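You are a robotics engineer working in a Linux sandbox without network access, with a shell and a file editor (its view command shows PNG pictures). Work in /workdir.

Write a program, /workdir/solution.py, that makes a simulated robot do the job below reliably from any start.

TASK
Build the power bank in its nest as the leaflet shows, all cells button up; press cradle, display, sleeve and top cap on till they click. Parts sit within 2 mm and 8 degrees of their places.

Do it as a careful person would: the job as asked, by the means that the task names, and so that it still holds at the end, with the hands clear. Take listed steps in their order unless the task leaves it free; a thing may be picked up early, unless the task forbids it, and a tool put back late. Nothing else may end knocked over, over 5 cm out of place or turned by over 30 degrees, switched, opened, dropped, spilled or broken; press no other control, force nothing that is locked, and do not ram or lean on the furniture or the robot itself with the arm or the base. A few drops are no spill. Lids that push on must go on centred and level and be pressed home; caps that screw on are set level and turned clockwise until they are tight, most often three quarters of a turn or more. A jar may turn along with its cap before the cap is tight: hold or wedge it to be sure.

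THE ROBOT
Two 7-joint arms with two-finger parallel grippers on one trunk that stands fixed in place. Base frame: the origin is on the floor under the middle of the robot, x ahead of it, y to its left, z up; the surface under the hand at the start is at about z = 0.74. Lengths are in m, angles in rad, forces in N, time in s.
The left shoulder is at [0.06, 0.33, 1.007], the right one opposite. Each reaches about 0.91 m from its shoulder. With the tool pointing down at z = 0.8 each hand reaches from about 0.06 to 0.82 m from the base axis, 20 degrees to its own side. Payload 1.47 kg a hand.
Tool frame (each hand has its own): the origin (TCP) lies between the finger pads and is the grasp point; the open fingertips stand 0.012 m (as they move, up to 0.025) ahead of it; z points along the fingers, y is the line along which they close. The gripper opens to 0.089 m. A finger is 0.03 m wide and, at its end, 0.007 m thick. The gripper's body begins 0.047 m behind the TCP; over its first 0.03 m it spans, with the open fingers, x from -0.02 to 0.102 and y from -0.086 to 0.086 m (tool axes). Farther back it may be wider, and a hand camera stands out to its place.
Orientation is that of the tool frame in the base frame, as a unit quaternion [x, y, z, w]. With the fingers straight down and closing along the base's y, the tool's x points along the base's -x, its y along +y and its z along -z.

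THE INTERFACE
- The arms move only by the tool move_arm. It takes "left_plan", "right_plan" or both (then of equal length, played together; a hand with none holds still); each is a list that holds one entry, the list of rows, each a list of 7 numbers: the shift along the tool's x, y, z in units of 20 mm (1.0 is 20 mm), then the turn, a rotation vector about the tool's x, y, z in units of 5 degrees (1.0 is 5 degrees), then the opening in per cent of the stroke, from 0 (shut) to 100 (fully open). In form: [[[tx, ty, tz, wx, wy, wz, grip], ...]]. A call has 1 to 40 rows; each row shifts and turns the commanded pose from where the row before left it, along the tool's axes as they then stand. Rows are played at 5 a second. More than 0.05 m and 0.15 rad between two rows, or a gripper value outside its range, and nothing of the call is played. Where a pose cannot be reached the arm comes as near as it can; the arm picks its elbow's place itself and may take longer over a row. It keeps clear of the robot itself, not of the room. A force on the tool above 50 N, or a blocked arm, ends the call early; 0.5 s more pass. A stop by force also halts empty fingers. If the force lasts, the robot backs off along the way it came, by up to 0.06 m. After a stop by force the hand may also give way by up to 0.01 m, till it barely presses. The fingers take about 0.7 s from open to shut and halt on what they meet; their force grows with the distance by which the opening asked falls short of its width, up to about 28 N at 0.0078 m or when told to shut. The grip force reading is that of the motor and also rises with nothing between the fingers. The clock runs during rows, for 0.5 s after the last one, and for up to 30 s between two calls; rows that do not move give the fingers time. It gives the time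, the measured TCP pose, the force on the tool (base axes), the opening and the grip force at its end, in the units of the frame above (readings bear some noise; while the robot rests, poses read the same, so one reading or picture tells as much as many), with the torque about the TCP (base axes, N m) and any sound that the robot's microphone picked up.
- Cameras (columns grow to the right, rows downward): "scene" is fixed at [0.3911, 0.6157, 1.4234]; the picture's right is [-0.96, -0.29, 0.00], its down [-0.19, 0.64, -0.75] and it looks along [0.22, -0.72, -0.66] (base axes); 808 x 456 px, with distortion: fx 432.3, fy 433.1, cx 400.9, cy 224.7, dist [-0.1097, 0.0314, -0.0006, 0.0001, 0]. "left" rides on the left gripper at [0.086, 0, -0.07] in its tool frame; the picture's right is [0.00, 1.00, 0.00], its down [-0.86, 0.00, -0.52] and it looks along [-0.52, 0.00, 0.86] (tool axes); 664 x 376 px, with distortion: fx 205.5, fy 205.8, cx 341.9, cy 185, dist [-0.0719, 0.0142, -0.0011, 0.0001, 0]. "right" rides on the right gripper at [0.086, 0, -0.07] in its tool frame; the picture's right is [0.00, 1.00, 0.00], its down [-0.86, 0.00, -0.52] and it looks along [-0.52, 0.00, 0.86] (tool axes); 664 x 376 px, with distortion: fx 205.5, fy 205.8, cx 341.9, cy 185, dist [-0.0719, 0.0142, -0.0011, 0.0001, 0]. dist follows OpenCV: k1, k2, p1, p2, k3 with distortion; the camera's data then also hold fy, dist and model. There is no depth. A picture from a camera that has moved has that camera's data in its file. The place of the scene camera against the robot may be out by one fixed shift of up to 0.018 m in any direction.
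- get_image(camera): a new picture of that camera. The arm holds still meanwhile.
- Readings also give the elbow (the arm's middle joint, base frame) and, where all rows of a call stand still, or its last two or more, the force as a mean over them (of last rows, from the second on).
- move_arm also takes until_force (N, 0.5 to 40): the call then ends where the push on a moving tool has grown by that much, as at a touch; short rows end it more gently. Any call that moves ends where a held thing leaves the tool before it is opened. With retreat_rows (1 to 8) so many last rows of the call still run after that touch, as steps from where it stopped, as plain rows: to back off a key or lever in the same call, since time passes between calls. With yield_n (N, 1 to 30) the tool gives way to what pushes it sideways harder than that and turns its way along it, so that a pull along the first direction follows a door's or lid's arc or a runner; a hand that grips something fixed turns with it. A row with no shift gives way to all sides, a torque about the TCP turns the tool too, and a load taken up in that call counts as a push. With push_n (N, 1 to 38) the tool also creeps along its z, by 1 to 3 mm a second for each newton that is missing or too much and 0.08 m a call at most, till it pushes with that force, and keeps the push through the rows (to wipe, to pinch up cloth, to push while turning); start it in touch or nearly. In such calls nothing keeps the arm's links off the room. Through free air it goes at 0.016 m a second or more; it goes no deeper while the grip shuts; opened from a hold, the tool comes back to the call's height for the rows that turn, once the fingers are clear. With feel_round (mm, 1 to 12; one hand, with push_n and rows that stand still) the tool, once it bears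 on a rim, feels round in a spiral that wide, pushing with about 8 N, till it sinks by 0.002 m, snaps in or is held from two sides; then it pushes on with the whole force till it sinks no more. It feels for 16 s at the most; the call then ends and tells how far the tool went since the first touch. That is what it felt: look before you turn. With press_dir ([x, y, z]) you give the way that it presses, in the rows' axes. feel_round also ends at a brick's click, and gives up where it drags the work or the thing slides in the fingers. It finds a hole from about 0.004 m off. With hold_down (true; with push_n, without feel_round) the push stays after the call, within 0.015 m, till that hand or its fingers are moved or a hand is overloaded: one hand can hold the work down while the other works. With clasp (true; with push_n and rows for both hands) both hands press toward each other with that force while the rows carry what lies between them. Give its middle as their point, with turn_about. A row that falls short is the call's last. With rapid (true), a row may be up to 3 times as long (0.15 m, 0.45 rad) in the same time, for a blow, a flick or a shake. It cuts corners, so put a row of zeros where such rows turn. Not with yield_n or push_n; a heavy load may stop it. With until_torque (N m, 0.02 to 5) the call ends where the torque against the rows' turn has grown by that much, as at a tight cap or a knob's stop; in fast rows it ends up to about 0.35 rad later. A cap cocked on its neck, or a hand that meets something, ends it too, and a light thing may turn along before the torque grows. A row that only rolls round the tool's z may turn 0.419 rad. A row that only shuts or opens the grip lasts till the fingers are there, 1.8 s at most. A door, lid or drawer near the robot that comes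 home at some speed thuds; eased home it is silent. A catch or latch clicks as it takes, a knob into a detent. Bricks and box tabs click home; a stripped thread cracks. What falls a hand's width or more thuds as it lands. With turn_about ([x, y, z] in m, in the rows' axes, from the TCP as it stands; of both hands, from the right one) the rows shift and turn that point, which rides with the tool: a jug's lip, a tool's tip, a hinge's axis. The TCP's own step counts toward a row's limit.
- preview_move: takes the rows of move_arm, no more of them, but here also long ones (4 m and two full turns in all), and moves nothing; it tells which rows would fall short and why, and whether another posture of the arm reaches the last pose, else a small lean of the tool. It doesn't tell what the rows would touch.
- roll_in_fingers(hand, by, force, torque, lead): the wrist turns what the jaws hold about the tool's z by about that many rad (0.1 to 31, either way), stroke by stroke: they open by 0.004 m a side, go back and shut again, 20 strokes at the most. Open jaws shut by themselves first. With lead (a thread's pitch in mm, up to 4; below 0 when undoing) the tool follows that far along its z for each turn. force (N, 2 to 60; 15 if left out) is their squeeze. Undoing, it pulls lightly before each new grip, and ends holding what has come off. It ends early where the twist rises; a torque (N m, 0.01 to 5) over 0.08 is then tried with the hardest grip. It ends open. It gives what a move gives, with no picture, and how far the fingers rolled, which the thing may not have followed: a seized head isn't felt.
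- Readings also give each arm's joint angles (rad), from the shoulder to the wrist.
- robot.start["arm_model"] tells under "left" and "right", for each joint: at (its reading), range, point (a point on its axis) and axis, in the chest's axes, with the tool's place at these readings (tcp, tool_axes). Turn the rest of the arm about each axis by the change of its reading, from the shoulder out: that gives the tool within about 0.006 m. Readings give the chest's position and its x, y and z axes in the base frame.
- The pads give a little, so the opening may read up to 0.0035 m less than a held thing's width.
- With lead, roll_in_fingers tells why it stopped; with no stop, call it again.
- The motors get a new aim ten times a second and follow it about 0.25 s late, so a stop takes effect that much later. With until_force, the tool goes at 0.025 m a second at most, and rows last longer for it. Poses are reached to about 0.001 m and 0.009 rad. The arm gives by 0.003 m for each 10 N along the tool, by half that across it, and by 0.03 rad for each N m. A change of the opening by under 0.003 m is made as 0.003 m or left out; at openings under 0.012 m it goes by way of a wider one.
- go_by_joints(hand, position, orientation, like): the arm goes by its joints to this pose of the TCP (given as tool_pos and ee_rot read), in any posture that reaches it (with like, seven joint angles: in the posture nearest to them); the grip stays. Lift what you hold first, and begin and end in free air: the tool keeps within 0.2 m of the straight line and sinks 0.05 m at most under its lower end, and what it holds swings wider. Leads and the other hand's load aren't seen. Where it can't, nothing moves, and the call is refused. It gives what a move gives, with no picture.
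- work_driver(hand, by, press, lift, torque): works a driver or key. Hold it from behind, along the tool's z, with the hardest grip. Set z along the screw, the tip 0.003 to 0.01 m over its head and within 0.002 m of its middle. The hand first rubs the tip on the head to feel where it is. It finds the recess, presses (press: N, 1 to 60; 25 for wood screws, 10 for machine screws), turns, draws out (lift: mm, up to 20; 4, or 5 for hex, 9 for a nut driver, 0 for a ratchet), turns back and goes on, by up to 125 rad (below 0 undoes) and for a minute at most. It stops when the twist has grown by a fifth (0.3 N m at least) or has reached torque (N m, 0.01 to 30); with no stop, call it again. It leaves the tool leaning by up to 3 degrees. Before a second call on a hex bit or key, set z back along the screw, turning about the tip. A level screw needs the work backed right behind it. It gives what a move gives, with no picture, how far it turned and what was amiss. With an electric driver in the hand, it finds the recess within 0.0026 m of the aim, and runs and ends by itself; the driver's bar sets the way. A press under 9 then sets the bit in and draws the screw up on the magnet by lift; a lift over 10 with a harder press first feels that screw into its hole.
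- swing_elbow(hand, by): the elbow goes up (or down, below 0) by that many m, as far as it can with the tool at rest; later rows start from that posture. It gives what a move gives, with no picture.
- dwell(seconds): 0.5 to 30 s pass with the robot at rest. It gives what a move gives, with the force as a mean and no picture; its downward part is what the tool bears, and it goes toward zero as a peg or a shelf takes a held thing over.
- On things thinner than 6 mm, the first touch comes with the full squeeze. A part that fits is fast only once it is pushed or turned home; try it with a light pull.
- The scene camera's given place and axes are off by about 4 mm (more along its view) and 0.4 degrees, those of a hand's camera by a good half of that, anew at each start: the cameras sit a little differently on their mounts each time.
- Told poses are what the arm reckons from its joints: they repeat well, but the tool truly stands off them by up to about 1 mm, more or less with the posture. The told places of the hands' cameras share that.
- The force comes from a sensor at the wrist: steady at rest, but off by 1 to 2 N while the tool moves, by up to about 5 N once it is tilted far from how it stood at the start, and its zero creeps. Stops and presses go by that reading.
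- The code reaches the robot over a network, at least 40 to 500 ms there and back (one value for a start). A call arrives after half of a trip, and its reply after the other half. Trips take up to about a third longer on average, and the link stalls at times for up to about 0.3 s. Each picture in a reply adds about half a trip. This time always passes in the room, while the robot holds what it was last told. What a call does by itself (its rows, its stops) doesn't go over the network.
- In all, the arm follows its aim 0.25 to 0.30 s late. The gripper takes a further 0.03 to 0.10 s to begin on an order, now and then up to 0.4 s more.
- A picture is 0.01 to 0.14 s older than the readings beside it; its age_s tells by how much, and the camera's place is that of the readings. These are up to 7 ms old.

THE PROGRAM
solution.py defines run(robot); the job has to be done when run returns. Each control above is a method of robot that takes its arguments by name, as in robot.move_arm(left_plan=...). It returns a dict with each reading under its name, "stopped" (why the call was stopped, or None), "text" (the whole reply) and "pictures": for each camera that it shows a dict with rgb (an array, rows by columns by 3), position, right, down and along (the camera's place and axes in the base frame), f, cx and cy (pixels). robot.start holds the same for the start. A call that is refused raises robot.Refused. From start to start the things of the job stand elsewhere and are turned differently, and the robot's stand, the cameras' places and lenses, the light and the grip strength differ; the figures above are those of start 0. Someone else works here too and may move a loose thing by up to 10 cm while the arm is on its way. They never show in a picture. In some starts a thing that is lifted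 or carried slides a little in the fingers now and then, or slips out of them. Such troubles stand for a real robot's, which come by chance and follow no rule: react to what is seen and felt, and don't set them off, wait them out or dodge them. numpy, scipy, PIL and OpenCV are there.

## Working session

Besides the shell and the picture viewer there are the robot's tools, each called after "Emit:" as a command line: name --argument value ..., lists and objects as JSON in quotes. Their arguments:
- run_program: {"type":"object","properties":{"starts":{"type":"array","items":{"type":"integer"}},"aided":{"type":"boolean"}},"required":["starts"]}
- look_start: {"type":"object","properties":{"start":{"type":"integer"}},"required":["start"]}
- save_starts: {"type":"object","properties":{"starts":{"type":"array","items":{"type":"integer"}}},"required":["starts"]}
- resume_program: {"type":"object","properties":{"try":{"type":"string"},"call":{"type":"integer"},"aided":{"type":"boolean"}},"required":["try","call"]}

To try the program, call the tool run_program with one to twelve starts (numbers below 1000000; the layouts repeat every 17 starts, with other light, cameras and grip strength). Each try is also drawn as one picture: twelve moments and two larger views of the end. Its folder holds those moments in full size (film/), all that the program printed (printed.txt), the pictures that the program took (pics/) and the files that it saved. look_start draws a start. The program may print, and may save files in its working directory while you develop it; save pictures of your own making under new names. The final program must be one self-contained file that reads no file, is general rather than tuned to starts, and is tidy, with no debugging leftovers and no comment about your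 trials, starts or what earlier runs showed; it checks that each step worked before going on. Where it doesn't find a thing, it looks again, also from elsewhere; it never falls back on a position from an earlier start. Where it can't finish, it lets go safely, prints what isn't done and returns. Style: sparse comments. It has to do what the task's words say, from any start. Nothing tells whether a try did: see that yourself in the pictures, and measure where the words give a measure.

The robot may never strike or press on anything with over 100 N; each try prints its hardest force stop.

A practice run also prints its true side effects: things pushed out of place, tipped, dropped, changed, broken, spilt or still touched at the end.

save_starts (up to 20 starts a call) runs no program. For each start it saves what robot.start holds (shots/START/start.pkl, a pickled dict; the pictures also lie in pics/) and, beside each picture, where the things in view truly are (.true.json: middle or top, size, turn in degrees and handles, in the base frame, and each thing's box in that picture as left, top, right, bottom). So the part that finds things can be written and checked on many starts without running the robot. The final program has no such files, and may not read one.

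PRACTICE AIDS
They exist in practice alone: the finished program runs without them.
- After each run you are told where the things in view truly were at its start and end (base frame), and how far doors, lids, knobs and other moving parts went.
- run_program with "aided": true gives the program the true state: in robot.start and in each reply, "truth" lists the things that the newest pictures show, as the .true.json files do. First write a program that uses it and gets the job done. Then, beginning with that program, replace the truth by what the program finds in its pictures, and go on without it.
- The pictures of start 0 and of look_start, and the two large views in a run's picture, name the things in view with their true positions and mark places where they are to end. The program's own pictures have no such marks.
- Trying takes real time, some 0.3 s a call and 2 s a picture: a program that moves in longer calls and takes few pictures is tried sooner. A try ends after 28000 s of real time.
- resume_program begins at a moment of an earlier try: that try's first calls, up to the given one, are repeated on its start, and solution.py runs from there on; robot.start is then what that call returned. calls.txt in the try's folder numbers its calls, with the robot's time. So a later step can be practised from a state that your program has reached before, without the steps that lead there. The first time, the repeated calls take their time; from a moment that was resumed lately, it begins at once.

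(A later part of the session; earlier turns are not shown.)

```bash
cd /workdir; cat src/f_find.py
```

```text
# ---------------------------------------------------------------- finding things

GRID = 2 * MM
AREA = np.dstack(np.meshgrid(np.arange(0.26, 0.88, GRID), np.arange(-0.54, 0.54, GRID)))


def ramp(value, zero, one):
    return np.clip((value - zero) / (one - zero), 0, 1)


def tones(colours):
    """How much each pixel looks like the named materials; the colours are balanced on the green mat."""
    total = colours.clip(0).sum(-1) + 0.03
    r, g, b = np.moveaxis((colours.clip(0) + 0.01) / total[..., None], -1, 0)
    glow, grey = np.log(total), ramp(np.maximum(np.maximum(r, g), b), 0.48, 0.41)
    return dict(mat=ramp(g, 0.45, 0.5), teal=ramp((b - r) / g, 0.34, 0.42) * ramp(g - b, 0.05, 0.12),
                red=ramp(r - g, 0.2, 0.4) * ramp(b, 0.27, 0.22), warm=ramp(r - b, 0.08, 0.2) * ramp(g - b, 0.02, 0.07),
                pink=ramp(r - g, 0.08, 0.16) * ramp(b - g, -0.02, 0.02), blue=ramp(b, 0.42, 0.5), grey=grey,
                pale=grey * ramp(glow, 0.6, 1.2), dark=grey * ramp(glow, 0.6, 0.1), dim=grey * ramp(glow, 2.2, 0.6),
                black=ramp(g, 0.5, 0.44) * ramp(glow, -0.8, -1.4), glow=glow, green=4 * g)


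class Thing:
    def __init__(self, kind, T):
        self.kind, self.T = kind, T

    @property
    def middle(self):
        return apply(self.T, self.kind.shape.middle)


def quads_of(things):
    return np.concatenate([np.zeros((0, 4, 3))] + [apply(thing.T, thing.kind.shape.quads) for thing in things])


class View:
    """What a picture shows apart from the hand and the things that are known already."""

    def __init__(self, picture, known):
        light = blur(picture.light, 0.7)
        green = (light[..., 1] > 2 * light[..., 0]) & (light[..., 1] > 1.3 * light[..., 2])
        if green.mean() > 0.04:
            self.colours = light * np.float32([0.137, 0.55, 0.31]) / np.median(light[green], 0)
        else:
            self.colours = light * 0.8 / np.median(light[:len(light) // 2], (0, 1))
        self.picture = picture
        quads = apply(inv(picture.frame), np.concatenate([picture.hand, quads_of(known)]))
        self.near = cv2.dilate(rasterize(quads, 200, 450, 250, 900, 500)[1].astype(np.float32), np.ones((5, 5)))

    def at(self, points):
        """Tones at these points, and how well they are seen."""
        rays = apply(inv(self.picture.frame), points)
        colours, inside = self.picture.sample(rays, self.colours)
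        depth = np.maximum(rays[..., 2], 1e-3)
        spots = (rays[..., :2] / depth[..., None] * 200 + (450, 250)).astype(np.float32)
        inside &= cv2.remap(self.near, spots, None, cv2.INTER_NEAREST) * (depth + 3 * MM) < 1
        return tones(colours), (inside * (0.25 / np.linalg.norm(rays, axis=-1)) ** 6).astype(np.float32)


def slice_through(views, area, z):
    """Tones and edge directions on a surface of height z, averaged over the views."""
    sums, total = {}, 0.003
    for view in views:
        seen, weight = view.at(np.dstack([area, np.broadcast_to(z, area.shape[:2])]))
        weight = cv2.erode(weight, np.ones((3, 3)))
        slopes = [cv2.Sobel(seen[name], -1, 1, 0) + 1j * cv2.Sobel(seen[name], -1, 0, 1) for name in ('glow', 'green')]
        edge = sum(s * s for s in slopes) / (sum(np.abs(s) ** 2 for s in slopes) + 0.1)
        for name, value in dict(seen, cos=edge.real, sin=edge.imag).items():
            sums[name] = sums.get(name, 0) + value * weight
        total = total + weight
    return {name: (value / total).astype(np.float32) for name, value in sums.items()}


def peaks(score, count, spacing):
    score = score.copy()
    for _ in range(count):
        row, column = np.unravel_index(score.argmax(), score.shape)
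        if score[row, column] < 0.15:
            return
        yield row, column
        cv2.circle(score, (int(column), int(row)), int(spacing / GRID), 0, -1)


def outline_scores(layers, kind, size):
    """For each spot, how well an oblong of that size and the kind's tone suits, and at which turn."""
    n = int(norm(size[:2]) / 2 / GRID) + 5
    spots = (np.arange(-n, n + 1) + 1j * np.arange(-n, n + 1)[:, None]) * GRID
    best, turn = np.zeros(layers['glow'].shape, np.float32), np.zeros(layers['glow'].shape)
    padded = [fft.next_fast_len(side + 2 * n, True) for side in best.shape]
    spectra = {name: fft.rfft2(layers[name], padded) for name in (kind.tone, 'cos', 'sin')}

    def mean(name, kernel, weights):
        product = spectra[name] * fft.rfft2((kernel / weights.sum()).astype(np.float32), padded)
        return fft.irfft2(product, padded)[n:n + best.shape[0], n:n + best.shape[1]]

    for yaw in np.arange(0, 180, 5 if n > 15 else 15):
        local = spots * np.exp(-1j * np.radians(yaw))
        x, y = np.abs(local.real) - size[0] / 2, np.abs(local.imag) - size[1] / 2
        out = np.maximum(x, y)
        rim, inner, outer = np.exp(-(out / GRID) ** 2), out < -GRID / 2, (out > GRID) & (out < 4 * GRID)
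        facing = rim * np.where(x > y, 1, -1) * np.exp(2j * np.radians(yaw))
        inside = mean(kind.tone, inner, inner)
        edges = mean('cos', facing.real, rim) + mean('sin', facing.imag, rim)
        score = np.minimum(inside / kind.share, 1) ** 2 * (edges + 0.5 * (inside - mean(kind.tone, outer, outer)))
        turn[score > best] = yaw
        best = np.maximum(best, score)
    return best, turn


class Bench:
    """The table with its mat, the leaflet and everything that has been found on it."""

    def __init__(self, pictures):
        self.table, self.things, self.stands = 0.74, [], []
        views = [View(picture, []) for picture in pictures]
        green = slice_through(views, AREA, self.table + MAT)['mat'] > 0.5
        outlines, _ = cv2.findContours(cv2.morphologyEx(green.astype(np.uint8), cv2.MORPH_CLOSE, np.ones((5, 5))),
                                       cv2.RETR_EXTERNAL, cv2.CHAIN_APPROX_NONE)
        rim = AREA[0, 0] + max(outlines, key=cv2.contourArea)[:, 0] * GRID
        middle = (rim.min(0) + rim.max(0)) / 2
        self.mat = np.array([[self.commonest(rim[side * (rim[:, i] - middle[i]) > 0, i]) for i in (0, 1)] for side in (-1, 1)])
        self.leaflet = self.find_leaflet(slice_through(views, AREA, self.table))

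    @staticmethod
    def commonest(values):
        return values[np.argmax((np.abs(values - values[:, None]) < GRID / 2).sum(1))]

    def find_leaflet(self, layers):
        """The leaflet's foot is the long step from dull to bright behind the mat."""
        glow, green = layers['glow'], layers['mat']
        step = (np.roll(glow, -1, 1) - np.roll(glow, 1, 1)).clip(-0.4, 0.4) * (1 - np.roll(green, 2, 1))
        step[np.abs(AREA[..., 0] - self.mat[1, 0] - 0.03) > 0.05] = 0
        best = (-1, None)
        for yaw in np.arange(-10, 10.1, 0.5):
            line = np.zeros((211, 41), np.float32)
            line[np.arange(211), np.round(20 - (np.arange(211) - 105) * np.tan(np.radians(yaw))).astype(int)] = 1
            score = cv2.filter2D(step, -1, line, borderType=cv2.BORDER_CONSTANT)
            if score.max() > best[0]:
                best = score.max(), shift(*AREA.reshape(-1, 2)[score.argmax()], self.table) @ spin('z', yaw)
        return Thing(LEAFLET, best[1])

    def ground(self, xy, soft=1e-6, margin=0.0):
        inside = np.minimum(xy - self.mat[0], self.mat[1] - xy).min(-1) + margin
        return self.table + MAT * ramp(inside, -soft, soft)

    def settled(self, kind, T):
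        """T made level and put on the ground, if it nearly is."""
        level = levelled(T)
        corners = apply(level, kind.shape.corners)
        gap = corners[:, 2].min() - self.ground(apply(level, kind.shape.middle)[:2])
        gap -= STAND * (kind in (PLATE, BAR, BOARD) and gap > STAND / 2)
        return raised(level, -gap) if np.abs(level[2, :3]).max() > 0.999999 and abs(gap) < 3.5 * MM else T

    def ceiling(self, carried):
        """The height above which the way is free."""
        tops = [apply(thing.T, thing.kind.shape.corners)[:, 2].max() for thing in self.things if thing is not carried]
        return max(tops + [self.table + MAT + CELL.size[2]]) + 0.02

    def guesses(self, kind, rests, views, area, count):
        size = np.abs(rests[0][:3, :3]) @ kind.size
        ground = self.ground(area, max(size[:2]) / 2)
        layers = slice_through(views, area, ground + (kind.level if rests is UPRIGHT else size[2]))
        score, turn = outline_scores(layers, kind, size)
        turns = (0, 90) if kind is SLEEVE and rests is not UPRIGHT else (0, 180) if kind.period == 360 else (0,)
        for spot in peaks(score, count, min(size[:2]) / 2 + 0.008):
            yield score[spot], [shift(*area[spot], ground[spot] + size[2] / 2) @ spin('z', turn[spot] + yaw) @ rest
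                                @ pose(-kind.shape.middle) for yaw in turns for rest in rests]

    def cell_guesses(self, views, area, count):
        """Teal spots near the ground, each with the rod through it that is teal in all views."""
        ground = self.ground(area, 0.005)
        score = blur(slice_through(views, area, ground + 0.012)['teal'] ** 2
                     + 0.5 * slice_through(views, area, ground + 0.04)['teal'] ** 2, 2.5)
        turns = np.array([spin('z', yaw) @ spin('y', tilt) for tilt in range(0, 91, 15)
                          for yaw in (range(0, 360, 15) if tilt else [0])])
        probes = np.array([(x, y, z) for z in (-26, -13, 0, 13, 26) for x, y in circle(0, 0, 4.5, 4)]) * MM
        offsets = np.array(list(itertools.product(range(-30, 31, 3), range(-30, 31, 3), [0]))) * MM
        for spot in peaks(score, count, 0.014):
            axes = turns[:, :3, 2]
            middles = np.r_[area[spot], ground[spot]] + offsets[:, None] + np.outer(
                0.0325 * axes[:, 2] + 0.009 * np.hypot(axes[:, 0], axes[:, 1]), UP)
            near = np.linalg.norm(np.cross(middles - np.r_[area[spot], ground[spot] + 0.012], axes), axis=2) < 0.007
            middles, chosen = middles[near], turns[np.nonzero(near)[1]]
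            seen = [view.at(middles[:, None] + probes @ chosen[:, :3, :3].transpose(0, 2, 1)) for view in views]
            teal = sum(tone['teal'] * weight ** 0.3 for tone, weight in seen) / (sum(w ** 0.3 for _, w in seen) + 0.1)
            teal, stance = teal.mean(1), np.digitize(chosen[:, 2, 2], (0.01, 0.99))
            best = [i for i in (np.argmax(teal * (stance == k)) for k in range(3)) if teal[i] > teal.max() - 0.15]
            yield teal.max(), [pose(middles[i]) @ chosen[i] @ flip @ pose(-CELL.shape.middle)
                               for i in best for flip in UPRIGHT + FLIPPED]

    def examine(self, kind, T, views):
        """Fits the kind from T in the best views, keeping it level where the ground is."""
        corners = apply(T, kind.shape.middle + 0.7 * (kind.shape.corners - kind.shape.middle))
        worth = [view.at(corners[None])[1].mean() for view in views]
        pictures = [views[i].picture for i in np.argsort(worth)[::-1][:3] if worth[i] > 0.05 * max(worth)]
        level = np.ptp(self.ground(apply(T, kind.shape.corners)[:, :2], 2 * MM)) == 0 and np.abs(T[2, :3]).max() > 0.999
        rise, lean = (5 if kind.level == 7 * MM else 1, 0.5) if level else (4, 8)
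        leeway = np.r_[np.abs(T[:3, :3].T) @ (5, 5, rise), np.abs(T[:3, :3].T) @ (lean, lean, 8)]
        leeway[5] *= kind.period > 0
        return fit(kind.shape, T, pictures, leeway, (0.5, 1.0) if kind.size.max() > 0.05 else (1.0,), quads_of(self.things))

    def search(self, kind, pictures, area=AREA):
        """Adds the things of this kind that are missing and show in the pictures."""
        for rests in kind.rests:
            while len(self.all(kind)) < kind.count:
                views, best = [View(picture, self.things + [self.leaflet]) for picture in pictures], (0, None)
                for hint, poses in self.cell_guesses(views, area, 4) if kind is CELL else self.guesses(kind, rests, views, area, 5):
                    if 0.9 * hint < best[0]:
                        break
                    match = max((self.examine(kind, T, views) for T in poses), key=lambda m: m.score)
                    self.note(kind, hint, match)
                    if match.score > kind.good and hint * match.score > best[0]:
                        best = hint * match.score, match.T
                        if kind.count > 1:
                            break
                if best[1] is None:
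                    break
                self.things.append(Thing(kind, best[1]))

    def note(self, *a):
        pass

    def all(self, kind):
        return [thing for thing in self.things if thing.kind is kind]
```

```bash
cd /workdir; cat src/g_plan.py src/h_build.py
```

```text
# ---------------------------------------------------------------- choosing grasps

PITCHES = (0, 10, 20, 30, 45, 60, 90, 120, 135, 150, 180)
ALL_ROUND = [spin('z', yaw) for yaw in range(0, 180, 15)]

# Where the jaws may close along y (mm): frame, half length, lowest and highest z, width, depth of a good bite.
PINCHES = {
    PLATE: [(np.eye(4), 39, -1.5, 1.8, 38.4, 3.3)],
    CRADLE: [(np.eye(4), 41, 0, 28, 42.3, 12)],
    CELL: [(frame, 0, 0, 64.2, 18.4, 12) for frame in ALL_ROUND],
    SPACER: [(np.eye(4), 41, 0, 10, 42.3, 7.5)],
    BAR: [(np.eye(4), 7, 1, 7.5, 2.1, 4.8)],
    BOARD: [(np.eye(4), 38, -2.5, 1.7, 36.8, 4.2)],
    DISPLAY: [(np.eye(4), 12, 0, 10, 14, 6), (spin('z', 90), 7, 0, 10, 24, 6)],
    BUTTON: [(frame, 0, 0, 10, 8.7, 6) for frame in ALL_ROUND],
    SLEEVE: [(np.eye(4), 43, 0, 82, 46.8, 20)] + [(shift(x * MM) @ spin('z', 90), 22, 0, 82, 1.2, 9) for x in (-43.2, 43.2)],
    CAP: [(np.eye(4), 43, 4, 13, 46.7, 7)],
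}


@functools.cache
def holds(kind):
    """Ways to hold a kind: tool poses in its frame, jaw widths, and costs that favour a deep, central bite."""
    found = []
    for frame, half, low, high, width, depth in PINCHES[kind]:
        x, z = (a.ravel() for a in np.meshgrid(np.arange(-half, half + 0.1), np.arange(high, low - 0.2, -0.1)))
        wanted = ((np.abs(x) < 14.5) & (z > high - depth)).sum()
        for pitch in {wrap(sign * p) for p in PITCHES for sign in (-1, 1)}:
            turn = downward((0, 0, 0), 0, pitch)
            across, along = x * turn[0, 0] + z * turn[2, 0], x * turn[0, 2] + z * turn[2, 2]
            for middle in high * turn[2, 0] + np.arange(-100, 101, 4):
                under = np.flatnonzero(np.abs(across - middle) < (14.5 if half else 12.5))
                under = under[np.argsort(along[under])]
                for bite in (1, 0.7, 0.45):
                    touched = under[:int(bite * wanted)]
                    if len(touched) == int(bite * wanted):
                        cost = (8 * (1 - bite) ** 2 + (x[touched].mean() / 12) ** 2 + 30 * bool(frame[0, 3])
                                + ((across[touched].mean() - middle) / 12) ** 2 + 0.2 * (width > 2 * half > 0))
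                        tool = frame @ turn @ shift(middle * MM, 0, along[touched[-1]] * MM - tip_ahead(width * MM))
                        found += [(tool @ flip, width * MM, cost) for flip in (np.eye(4), np.diag([-1, -1, 1, 1]))]
    return [np.array(column) for column in zip(*found)]


def gripper_boxes(opening):
    """Lowest and highest corners of boxes round the gripper, in the tool's frame."""
    y, tip = opening / 2 / MM, tip_ahead(opening) / MM
    jaw = [(16, y, y + 7, -38, 0), (8, y + 7, y + 14.2, -48, -7.8), (16, y + 2, y + 19, -55, -38),
           (16, y + 2, y + 31, -75, -43), (16, 13, y + 42, -80, -52)]
    boxes = [((-x, min(s * y0, s * y1), tip + z0), (x, max(s * y0, s * y1), tip + z1))
             for x, y0, y1, z0, z1 in jaw for s in (-1, 1)]
    boxes += [((-22, -50, -77), (22, 50, -47)), ((-62, -50, -290), (68, 50, -75)), ((68, -22, -110), (118, 22, -58))]
    return np.array(boxes) * MM


def gripper_corners(tool, opening):
    return apply(tool, gripper_boxes(opening)[:, list(itertools.product((0, 1), repeat=3)), range(3)].reshape(-1, 3))


def clearance(tool, opening, points):
    boxes = gripper_boxes(opening)
    points = apply(inv(tool), points)
    points = points[((points > boxes.min((0, 1)) - 0.02) & (points < boxes.max((0, 1)) + 0.02)).all(1)][:, None]
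    outside = np.maximum(boxes[:, 0] - points, points - boxes[:, 1]).clip(0)
    return np.sqrt(np.einsum('ijk,ijk->ij', outside, outside).min(initial=0.02 ** 2))


@functools.cache
def dots(kind):
    """Points spread over a kind's faces."""
    points = []
    for a, b, c, d in kind.shape.quads:
        u, v = (np.linspace(0, 1, min(int(norm(side) / (1.5 * MM)) + 2, 90)) for side in (b - a, d - a))
        u, v = u[:, None, None], v[:, None]
        points.append(((1 - v) * (a + u * (b - a)) + v * (d + u * (c - d))).reshape(-1, 3))
    points = np.concatenate(points)
    points = points[np.argsort(-np.abs(points - kind.shape.middle).sum(1))]
    return points[np.unique(np.round(points / (3.5 * MM)), axis=0, return_index=True)[1]]


def raised(T, height):
    return shift(z=height) @ T


def backed_off(tool, opening, kind, T):
    """The tool drawn back along its fingers until they are over the thing at T."""
    tips = gripper_corners(tool, opening)[:16, 2].min()
    return tool @ shift(z=(apply(T, kind.shape.corners)[:, 2].max() + 0.007 - tips) / tool[2, 2])


Grasp = collections.namedtuple('Grasp', 'cost arm hold width opening goal')


class Planner:
    def __init__(self, bench, arms, thing):
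        self.bench, self.arms, self.thing, self.ceiling = bench, arms, thing, bench.ceiling(thing)
        self.points = np.concatenate([apply(other.T, dots(other.kind))
                                      for other in bench.things + [bench.leaflet] if other is not thing])

    def crowding(self, T, hold, opening, least):
        """Cost of the gripper's way to the thing at T; infinite if it comes nearer to anything than `least`."""
        kind, tool = self.thing.kind, T @ hold
        corners = gripper_corners(tool, opening)
        floor = (corners[:, 2] - self.bench.ground(corners[:, :2], margin=0.012)).min()
        if floor < 0.8 * MM or clearance(hold, opening, dots(kind)) < 1.2 * MM:
            return np.inf
        points = self.points[np.abs(self.points - tool[:3, 3] + 0.08 * tool[:3, 2]).max(1) < 0.22]
        away, room = backed_off(tool, opening, kind, T), np.inf
        for stage in (tool, (tool + away) / 2, away, raised(away, 0.025)):
            room = min(room, clearance(stage, opening, points))
            if room < least:
                return np.inf
        return 4 * ramp(room, 6 * least, 0) ** 2 + ramp(floor, 3 * MM, 0) ** 2

    def strain(self, arm, T, hold):
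        """Cost of the arm's posture at a hold, and high enough over it to carry the thing."""
        tool = T @ hold
        rise = self.ceiling - apply(T, self.thing.kind.shape.corners)[:, 2].min()
        across = -arm.side * (tool[1, 3] - 0.1 * tool[1, 2])
        joints = arm.chain.solve(raised(tool, max(rise, 0) + 0.01)) if across < 0.17 else None
        if joints is None or arm.chain.solve(tool) is None:
            return np.inf
        return 0.5 * (joints[6] / 2) ** 4 + 0.1 * joints[6] ** 2 + 0.3 * joints[4] ** 2 + ramp(across, -0.15, 0.15)

    def best(self, goals, drop=0.0):
        """The cheapest grasp that brings the thing to one of the goals, which all have the same side up."""
        T, best = self.thing.T, Grasp(np.inf, *[None] * 5)
        poses, widths, costs = holds(self.thing.kind)
        for place, scale in ((T, 22), (goals[0], 18)):
            lean = np.degrees(np.arccos(np.clip(-poses[:, :3, 2] @ place[2, :3], -1, 1)))
            costs = np.where((lean < 52) & (np.abs(poses[:, :3, 1] @ place[2, :3]) < 0.5), costs + (lean / scale) ** 2, np.inf)
        for i in np.argsort(costs)[:1500]:
            if costs[i] + 0.7 >= best.cost:
                break
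            hold, width = poses[i], widths[i]
            arms = [(self.strain(arm, T, hold) + costs[i], arm) for arm in self.arms]
            if min(cost for cost, _ in arms) >= best.cost:
                continue
            squeeze, opening = min((self.crowding(T, hold, width + gap, 1.5 * MM) + extra, width + gap)
                                   for gap, extra in ((0.011, 0), (0.005, 0.7)))
            for (cost, arm), goal in itertools.product(arms, goals):
                cost += squeeze
                cost += self.strain(arm, goal, hold) if cost < best.cost else 0
                cost += self.crowding(raised(goal, drop), hold, width + 0.004, 0.4 * MM) if cost < best.cost else 0
                if cost < best.cost:
                    best = Grasp(cost, arm, hold, width, opening, goal)
        return best if best.arm else None

    def free_places(self, rest):
        """Poses on bare parts of the mat that are easy to reach, with the given side up."""
        kind, (low, high) = self.thing.kind, self.bench.mat
        size = np.abs(rest[:3, :3]) @ kind.size
        radius = norm(size[:2]) / 2
        spots = np.array(list(itertools.product(*(np.arange(a + radius + 0.005, b - radius, 0.01) for a, b in zip(low, high)))))
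        room = cKDTree(np.concatenate([self.points] + self.bench.stands)[:, :2]).query(spots)[0] - radius
        worth = np.minimum(room, 0.04) - 0.1 * np.linalg.norm(spots - (0.52, self.thing.middle[1] / 2), axis=1)
        worth[(room < 0.01) | (spots[:, 0] > 0.69)] = -np.inf
        places = []
        while len(places) < 36 and worth.max() > -np.inf:
            spot = spots[worth.argmax()]
            worth[np.linalg.norm(spots - spot, axis=1) < 0.06] = -np.inf
            places += [shift(*spot, self.bench.table + MAT + size[2] / 2) @ spin('z', yaw) @ rest @ pose(-kind.shape.middle)
                       for yaw in range(0, 360, 30)]
        return places


# ---------------------------------------------------------------- the job

# Where each part goes (mm, in the frame of what it sits on), how far above that it first meets a rim,
# and from how high it may be let slide home.
Step = collections.namedtuple('Step', 'kind support place lead drop click')
STEPS = [Step(PLATE, NEST, (0, 0, 9.8), 4.5, 2.5, False),
         Step(CRADLE, NEST, (0, 0, 9.8), 4, 0, True),
         *[Step(CELL, CRADLE, (x, y, 2.8), 25, 15, False) for x, y in sites()],
         Step(SPACER, CRADLE, (0, 0, 59), 8, 0, False),
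         *[Step(BAR, SPACER, (0, y, 8.8), 2.5, 0, False) for y in (PITCH / 2, -PITCH / 2)],
         Step(BOARD, SPACER, (0, 0, 16.7), 3.5, 0, False),
         Step(DISPLAY, BOARD, (6, 0, 1.7), 2, 0, True),
         Step(BUTTON, BOARD, (28.7, 0, 1.7), 2, 0, False),
         Step(SLEEVE, NEST, (0, 0, 9.8), 79, 0, True),
         Step(CAP, NEST, (0, 0, 87.9), 4, 0, True)]
UNITS = np.repeat([MM, np.pi / 180], 3)


def offsets(T):
    """A small displacement in mm and degrees."""
    return np.r_[T[:3, 3], rotvec(T)] / UNITS


class Builder:
    def __init__(self, robot):
        self.arms = [Arm(robot, 'left'), Arm(robot, 'right')]
        self.bench, self.stack, self.parked = None, [], set()

    # ---- moving about

    def lowest(self, arm, tool):
        points = gripper_corners(tool, arm.opening)
        if arm.load:
            points = np.r_[points, apply(tool @ arm.held, arm.load.kind.shape.corners)]
        return points[:, 2].min()

    def clear_of_all(self, arm, tool):
        ceiling = self.bench.ceiling(arm.load) if self.bench else 0.85
        return raised(tool, max(0, ceiling - self.lowest(arm, tool)))

    def travel(self, arm, tool):
        """Goes over everything to this pose, or to as far above it as is safe."""
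        other = self.arms[arm is self.arms[0]]
        if other not in self.parked:
            self.park(other)
        self.parked.discard(arm)
        self.fly(arm, tool)

    def park(self, arm):
        self.fly(arm, downward((0.33, 0.33 * arm.side, 1.0), 100 * arm.side))
        self.parked.add(arm)

    def fly(self, arm, tool):
        start, end = self.clear_of_all(arm, arm.aim), self.clear_of_all(arm, tool)
        joints, first = arm.chain.solve(end), arm.chain.solve(start)
        if joints is None:
            raise Trouble('a pose is out of reach')
        sag = 0
        if first is not None:
            way = [arm.chain.forward(first + share * (joints - first))[0] for share in np.linspace(0, 1, 9)]
            sag = max(0, max(self.clear_of_all(arm, T)[2, 3] - T[2, 3] for T in way) - 0.005)
        if start[2, 3] + sag > arm.aim[2, 3] + 0.003:
            arm.go(raised(start, sag))
        if norm(rotvec(inv(start) @ end)) > 0.3 or norm(end[:3, 3] - start[:3, 3]) > 0.12 or abs(arm.joints[2]) > 0.15:
            if not arm.by_joints(raised(end, sag), joints):
                raise Trouble(f'the {arm.hand} arm was held up')
        if norm(offsets(inv(arm.aim) @ end)) > 0.5:
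            arm.go(end)

    # ---- looking

    def survey(self):
        pictures = []
        for arm in self.arms:
            for x, y, pitch in ((0.42, 0.3, -10), (0.66, 0.3, -15), (0.66, 0.1, -15), (0.42, 0.1, -10)):
                self.travel(arm, downward((x, y * arm.side, 0.92), 180, pitch))
                arm.grip(STROKE)
                pictures.append(arm.look())
        return pictures

    def calibrate(self, arm, pictures, nest_views=()):
        """Finds how the camera sits on its mount, from the open fingers and from opposite views of the nest."""
        fingers, seen = [], []
        for picture in pictures:
            whole, picture.hand = picture.hand, apply(picture.tool, Shape(linkage_faces(picture.opening / MM)).quads)
            match = fit(Shape(finger_faces(picture.opening / MM)), picture.tool, [picture], (4, 4, 4, 0.3, 0.3, 0.3))
            fingers.append(offsets(CAMERA @ inv(picture.frame) @ match.T))
            picture.hand = whole
        for picture in nest_views:
            seen.append(CAMERA @ inv(picture.frame) @ self.observe(self.stack[0], [picture], (3, 3, 3, 1, 1, 1)).T)
        fingers = twist(np.median(fingers, 0) * UNITS)

        def misfit(x):
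            error = twist(x * UNITS)
            nests = [picture.tool @ error @ T for picture, T in zip(nest_views, seen)]
            return np.concatenate([x / (3, 3, 3, 0.2, 0.2, 0.2), offsets(error @ fingers) / (0.12, 0.04, 0.15, 0.12, 0.3, 0.1)]
                                  + [offsets(inv(a) @ b) / (0.15, 0.15, 1, 0.4, 0.4, 1) for a, b in zip(nests, nests[1:])])

        result = least_squares(misfit, np.zeros(6))
        log('calibrate', arm.hand, result.x, result.fun[6:], [offsets(inv(self.stack[0].T) @ p.tool @ arm.mount @ inv(CAMERA) @ T) for p, T in zip(nest_views, seen)])
        arm.mount = twist(result.x * UNITS) @ CAMERA
        for picture in (*pictures, *nest_views):
            picture.frame = picture.tool @ arm.mount

    def take_stock(self):
        pictures = self.survey()
        own = dict(zip(self.arms, (pictures[:4], pictures[4:])))
        for arm in self.arms:
            self.calibrate(arm, own[arm])
        self.bench = Bench(pictures)
        for kind in KINDS:
            self.bench.search(kind, pictures)
        self.stack = self.bench.all(NEST)
        nest, = self.stack
        nest.T = levelled(nest.T @ spin('z', 180 * (nest.T[1, 0] > 0)))
        self.bench.stands = [apply(thing.T, dots(kind)) for kind in (PLATE, BAR, BOARD) for thing in self.bench.all(kind)]
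        for arm in self.arms[::-1]:
            views = []
            for yaw in (90, 270):
                self.travel(arm, downward(self.stack[0].T[:3, 3] + 0.1 * UP, yaw) @ shift(-0.05))
                arm.grip(STROKE)
                views.append(arm.look())
            self.calibrate(arm, own[arm], views)
            nest.T = self.observe(nest, views, (3, 3, 3, 0, 0, 1)).T
            log('nest', nest.T[:3, 3] / MM, yaw_of(nest.T))
        self.bench.table = nest.T[2, 3] - MAT
        for thing in self.bench.things:
            thing.T = self.bench.settled(thing.kind, thing.T)
            log(thing.kind.name, thing.T[:3, 3] / MM, yaw_of(thing.T).round(1), tilt_of(thing.T).round(1))

    def observe(self, thing, pictures, leeway, zooms=(0.5, 1.0)):
        near = [other for other in self.bench.things if other is not thing and norm(other.middle - thing.middle) < 0.16]
        return fit(thing.kind.shape, thing.T, pictures, leeway, zooms, quads_of(near))

    def sight_stack(self, arm, tool):
        """Looks down on the nest from beside this tool pose and corrects where it all stands."""
        top = max(apply(thing.T, thing.kind.shape.corners)[:, 2].max() for thing in self.stack)
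        self.travel(arm, self.viewpoint(arm, tool, np.r_[self.stack[0].T[:2, 3], top], 0.15))
        picture = arm.look()
        if arm.load:
            self.check_load(arm, picture)
        nest = self.stack[0].T
        whole = Shape([(corners, f'{i}{shade}') for thing in self.stack for i in [KINDS.index(thing.kind)] for corners, (_, shade)
                       in zip(apply(inv(nest) @ thing.T, thing.kind.shape.quads) / MM, thing.kind.shape.faces)])
        others = [thing for thing in self.bench.things if thing not in self.stack and norm(thing.middle - nest[:3, 3]) < 0.25]
        match = fit(whole, nest, [picture], (2, 2, 0.2, 0, 0, 0.5), (0.4, 1.0), quads_of(others), 5)
        log('stack', arm.hand, round(match.score, 2), offsets(inv(nest) @ match.T), match.T[:3, 3] / MM)
        for thing in self.stack:
            thing.T = match.T @ inv(nest) @ thing.T
        return picture

    def viewpoint(self, arm, tool, point, distance):
        """A pose turned like the tool from which the camera looks steeply down on the point."""
        for slant, height in ((0.35, 1), (0.7, 1), (1.0, 1), (1.0, 0.8), (0.0, 1), (0.0, 0.8)):
            ray = unit(slant * (tool @ CAMERA)[:3, 2] + (1 - slant) * tool[:3, 2])
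            view = tool.copy()
            view[:3, 3] += point - height * distance * ray - (tool @ CAMERA)[:3, 3]
            view[:3, 3] += ray / ray[2] * (self.clear_of_all(arm, view)[2, 3] - view[2, 3])
            if arm.chain.solve(view) is not None:
                return view
        return tool

    def check_load(self, arm, picture):
        thing = arm.load
        thing.T = picture.tool @ arm.held
        axes = np.abs(arm.held[:3, :3].T)
        match = self.observe(thing, [picture], np.r_[axes @ (3, 1, 3), axes @ (0.5, 3, 0.5)])
        log('in hand', thing.kind.name, round(match.score, 2), offsets(inv(picture.tool) @ match.T @ inv(arm.held)), round(arm.opening / MM, 1))

    # ---- handling

    def pick(self, thing, grasp):
        arm, kind = grasp.arm, thing.kind
        top = np.r_[thing.middle[:2], apply(thing.T, kind.shape.corners)[:, 2].max()]
        self.travel(arm, self.viewpoint(arm, thing.T @ grasp.hold, top, 0.12))
        arm.grip(grasp.opening)
        for leeway in ((4, 4, 0.1, 0, 0, 4), (2, 2, 0.05, 0, 0, 2)):
            match = self.observe(thing, [arm.look()], np.multiply(leeway, (1, 1, 1, 1, 1, kind.period > 0)))
            log('sight', kind.name, round(match.score, 2), offsets(inv(thing.T @ grasp.hold) @ match.T @ grasp.hold), match.T[:3, 3] / MM, tilt_of(match.T).round(1))
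            thing.T = levelled(match.T)
            arm.go(backed_off(thing.T @ grasp.hold, grasp.opening, kind, thing.T))
        arm.move(thing.T @ grasp.hold, stride=0.005, until_force=5)
        if arm.stopped:
            raise Trouble(f'the fingers met something beside the {kind.name}')
        arm.grip(0)
        arm.grip(0)
        log('gripped', round(arm.opening / MM, 1), offsets(inv(thing.T @ grasp.hold) @ arm.T), arm.force)
        if abs(arm.opening - grasp.width) > 1.5 * MM:
            raise Trouble(f'the {kind.name} was missed')
        miss = offsets(inv(thing.T @ grasp.hold) @ arm.T) * (1, 0, 1, 0, 1, 0)
        arm.load, arm.held = thing, inv(grasp.hold @ twist(miss * UNITS))

    def release(self, arm, gap):
        thing, arm.load = arm.load, None
        thing.T = arm.T @ arm.held
        arm.grip(arm.opening + gap)
        arm.grip(arm.jaws)
        arm.go(backed_off(arm.aim, arm.opening, thing.kind, thing.T))

    def set_down(self, arm, goal):
        tool = goal @ inv(arm.held)
        self.travel(arm, tool)
        arm.move(raised(tool, 0.004), until_force=6)
        arm.move(raised(tool, -0.003), stride=0.7 * MM, until_force=1.5)
        log('set down', arm.stopped, offsets(inv(tool) @ arm.T), arm.force)
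        self.release(arm, 0.011)

    def seat(self, step):
        support, = (thing for thing in self.stack if thing.kind is step.support)
        return support.T @ pose(np.multiply(step.place, MM))

    def insert(self, arm, step, turn):
        self.sight_stack(arm, self.seat(step) @ turn @ inv(arm.held))
        home = levelled(self.seat(step)) @ turn @ inv(arm.held)
        points = Planner(self.bench, self.arms, arm.load).points
        stop = next((h for h in range(int(step.drop)) if clearance(raised(home, h * MM), arm.opening + 0.004, points) > 1.5 * MM), step.drop)
        self.travel(arm, home)
        above = raised(home, (step.lead + 2) * MM)
        arm.go(above)
        log('above', (arm.T[:3, 3] - home[:3, 3]) / MM)
        self.check_load(arm, arm.look())
        entry = max(step.lead - 4, stop - 1.5)
        arm.move(raised(home, entry * MM), stride=0.8 * MM, until_force=2.5)
        log('entry', bool(arm.stopped), (arm.T[:3, 3] - home[:3, 3]) / MM, arm.force, arm.clicks)
        if arm.stopped and (arm.T[2, 3] - home[2, 3]) / MM > step.lead - 1.2:
            arm.play([arm.aim] * 2, push_n=4, feel_round=2, press_dir=(-arm.aim[2, :3]).tolist())
            log('feel', arm.stopped, (arm.T[:3, 3] - home[:3, 3]) / MM, arm.force, arm.clicks)
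        elif not arm.stopped and entry > stop - 1.5:
            if entry > max(stop, 3):
                arm.move(raised(home, max(stop, 3) * MM), stride=3 * MM, until_force=4)
            if not arm.stopped and stop < 3:
                arm.move(raised(home, -4 * MM), stride=0.8 * MM, until_force=2.5)
            log('down', stop, bool(arm.stopped), (arm.T[:3, 3] - home[:3, 3]) / MM, arm.force, arm.clicks)
        self.check_load(arm, arm.look())
        thing = arm.load
        self.release(arm, 0.004)
        thing.T = self.seat(step)
        self.stack.append(thing)
        return thing

    def press(self, arm, thing, force):
        top = apply(thing.T, (0, 0, thing.kind.size[2]))
        opening = 0.039 if thing.kind is SLEEVE else 0.0
        tool = downward(top + tip_ahead(opening) * UP, yaw_of(self.stack[0].T) + 90 + 90 * arm.side)
        self.travel(arm, tool)
        arm.go(raised(tool, 0.012), opening)
        arm.grip(opening)
        arm.move(raised(tool, -0.006), stride=MM, until_force=2)
        log('touch', (arm.T[:3, 3] - tool[:3, 3]) / MM, arm.force, arm.clicks)
        clicks = arm.clicks
        touch = arm.aim
        while arm.force[2] < force and arm.clicks == clicks and arm.aim[2, 3] > tool[2, 3] - 0.045 and not 'measured' in arm.stopped:
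            arm.move(pose(np.r_[0.25 * arm.force[:2], -3] * MM) @ arm.aim, rest=1)
            log('  press', (arm.T[:3, 3] - tool[:3, 3]) / MM, (arm.aim[:3, 3] - tool[:3, 3]) / MM, arm.force, arm.clicks, arm.stopped)
        arm.move(touch, stride=0.008)
        arm.go(raised(tool, 0.015))

    def inspect(self, arm, thing, step):
        picture = self.sight_stack(arm, downward((0, 0, 0), 90 * arm.side))
        match = self.observe(thing, [picture], (2, 2, 2, 1, 1, 2 * (thing.kind.period > 0)), (1.0,))
        log('inspect', thing.kind.name, round(match.score, 2), offsets(inv(thing.T) @ match.T))
        thing.T = thing.T @ twist(offsets(inv(thing.T) @ match.T) * (1, 1, 0, 0, 0, 1) * UNITS)

    def build(self, step):
        turns = [spin('z', yaw) for yaw in range(0, 360, step.kind.period or 45)]
        thing = min((thing for thing in self.bench.all(step.kind) if thing not in self.stack),
                    key=lambda thing: norm(thing.middle - self.stack[0].middle) + (tilt_of(thing.T) > 20))
        planner = Planner(self.bench, self.arms, thing)
        grasp = planner.best([self.seat(step) @ turn for turn in turns], step.drop * MM)
        if not grasp:
            grasp = planner.best(planner.free_places(np.eye(4)))
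            self.pick(thing, grasp)
            self.set_down(grasp.arm, grasp.goal)
            grasp = planner.best([self.seat(step) @ turn for turn in turns], step.drop * MM)
        turn = inv(self.seat(step)) @ grasp.goal
        log('grasp', grasp.arm.hand, round(grasp.cost, 1), grasp.hold[:3, 3] / MM, round(180 - tilt_of(grasp.hold)))
        self.pick(thing, grasp)
        self.insert(grasp.arm, step, turn)
        self.inspect(grasp.arm, thing, step)
        if step.click:
            self.press(grasp.arm, thing, 38)
            self.inspect(grasp.arm, thing, step)
```

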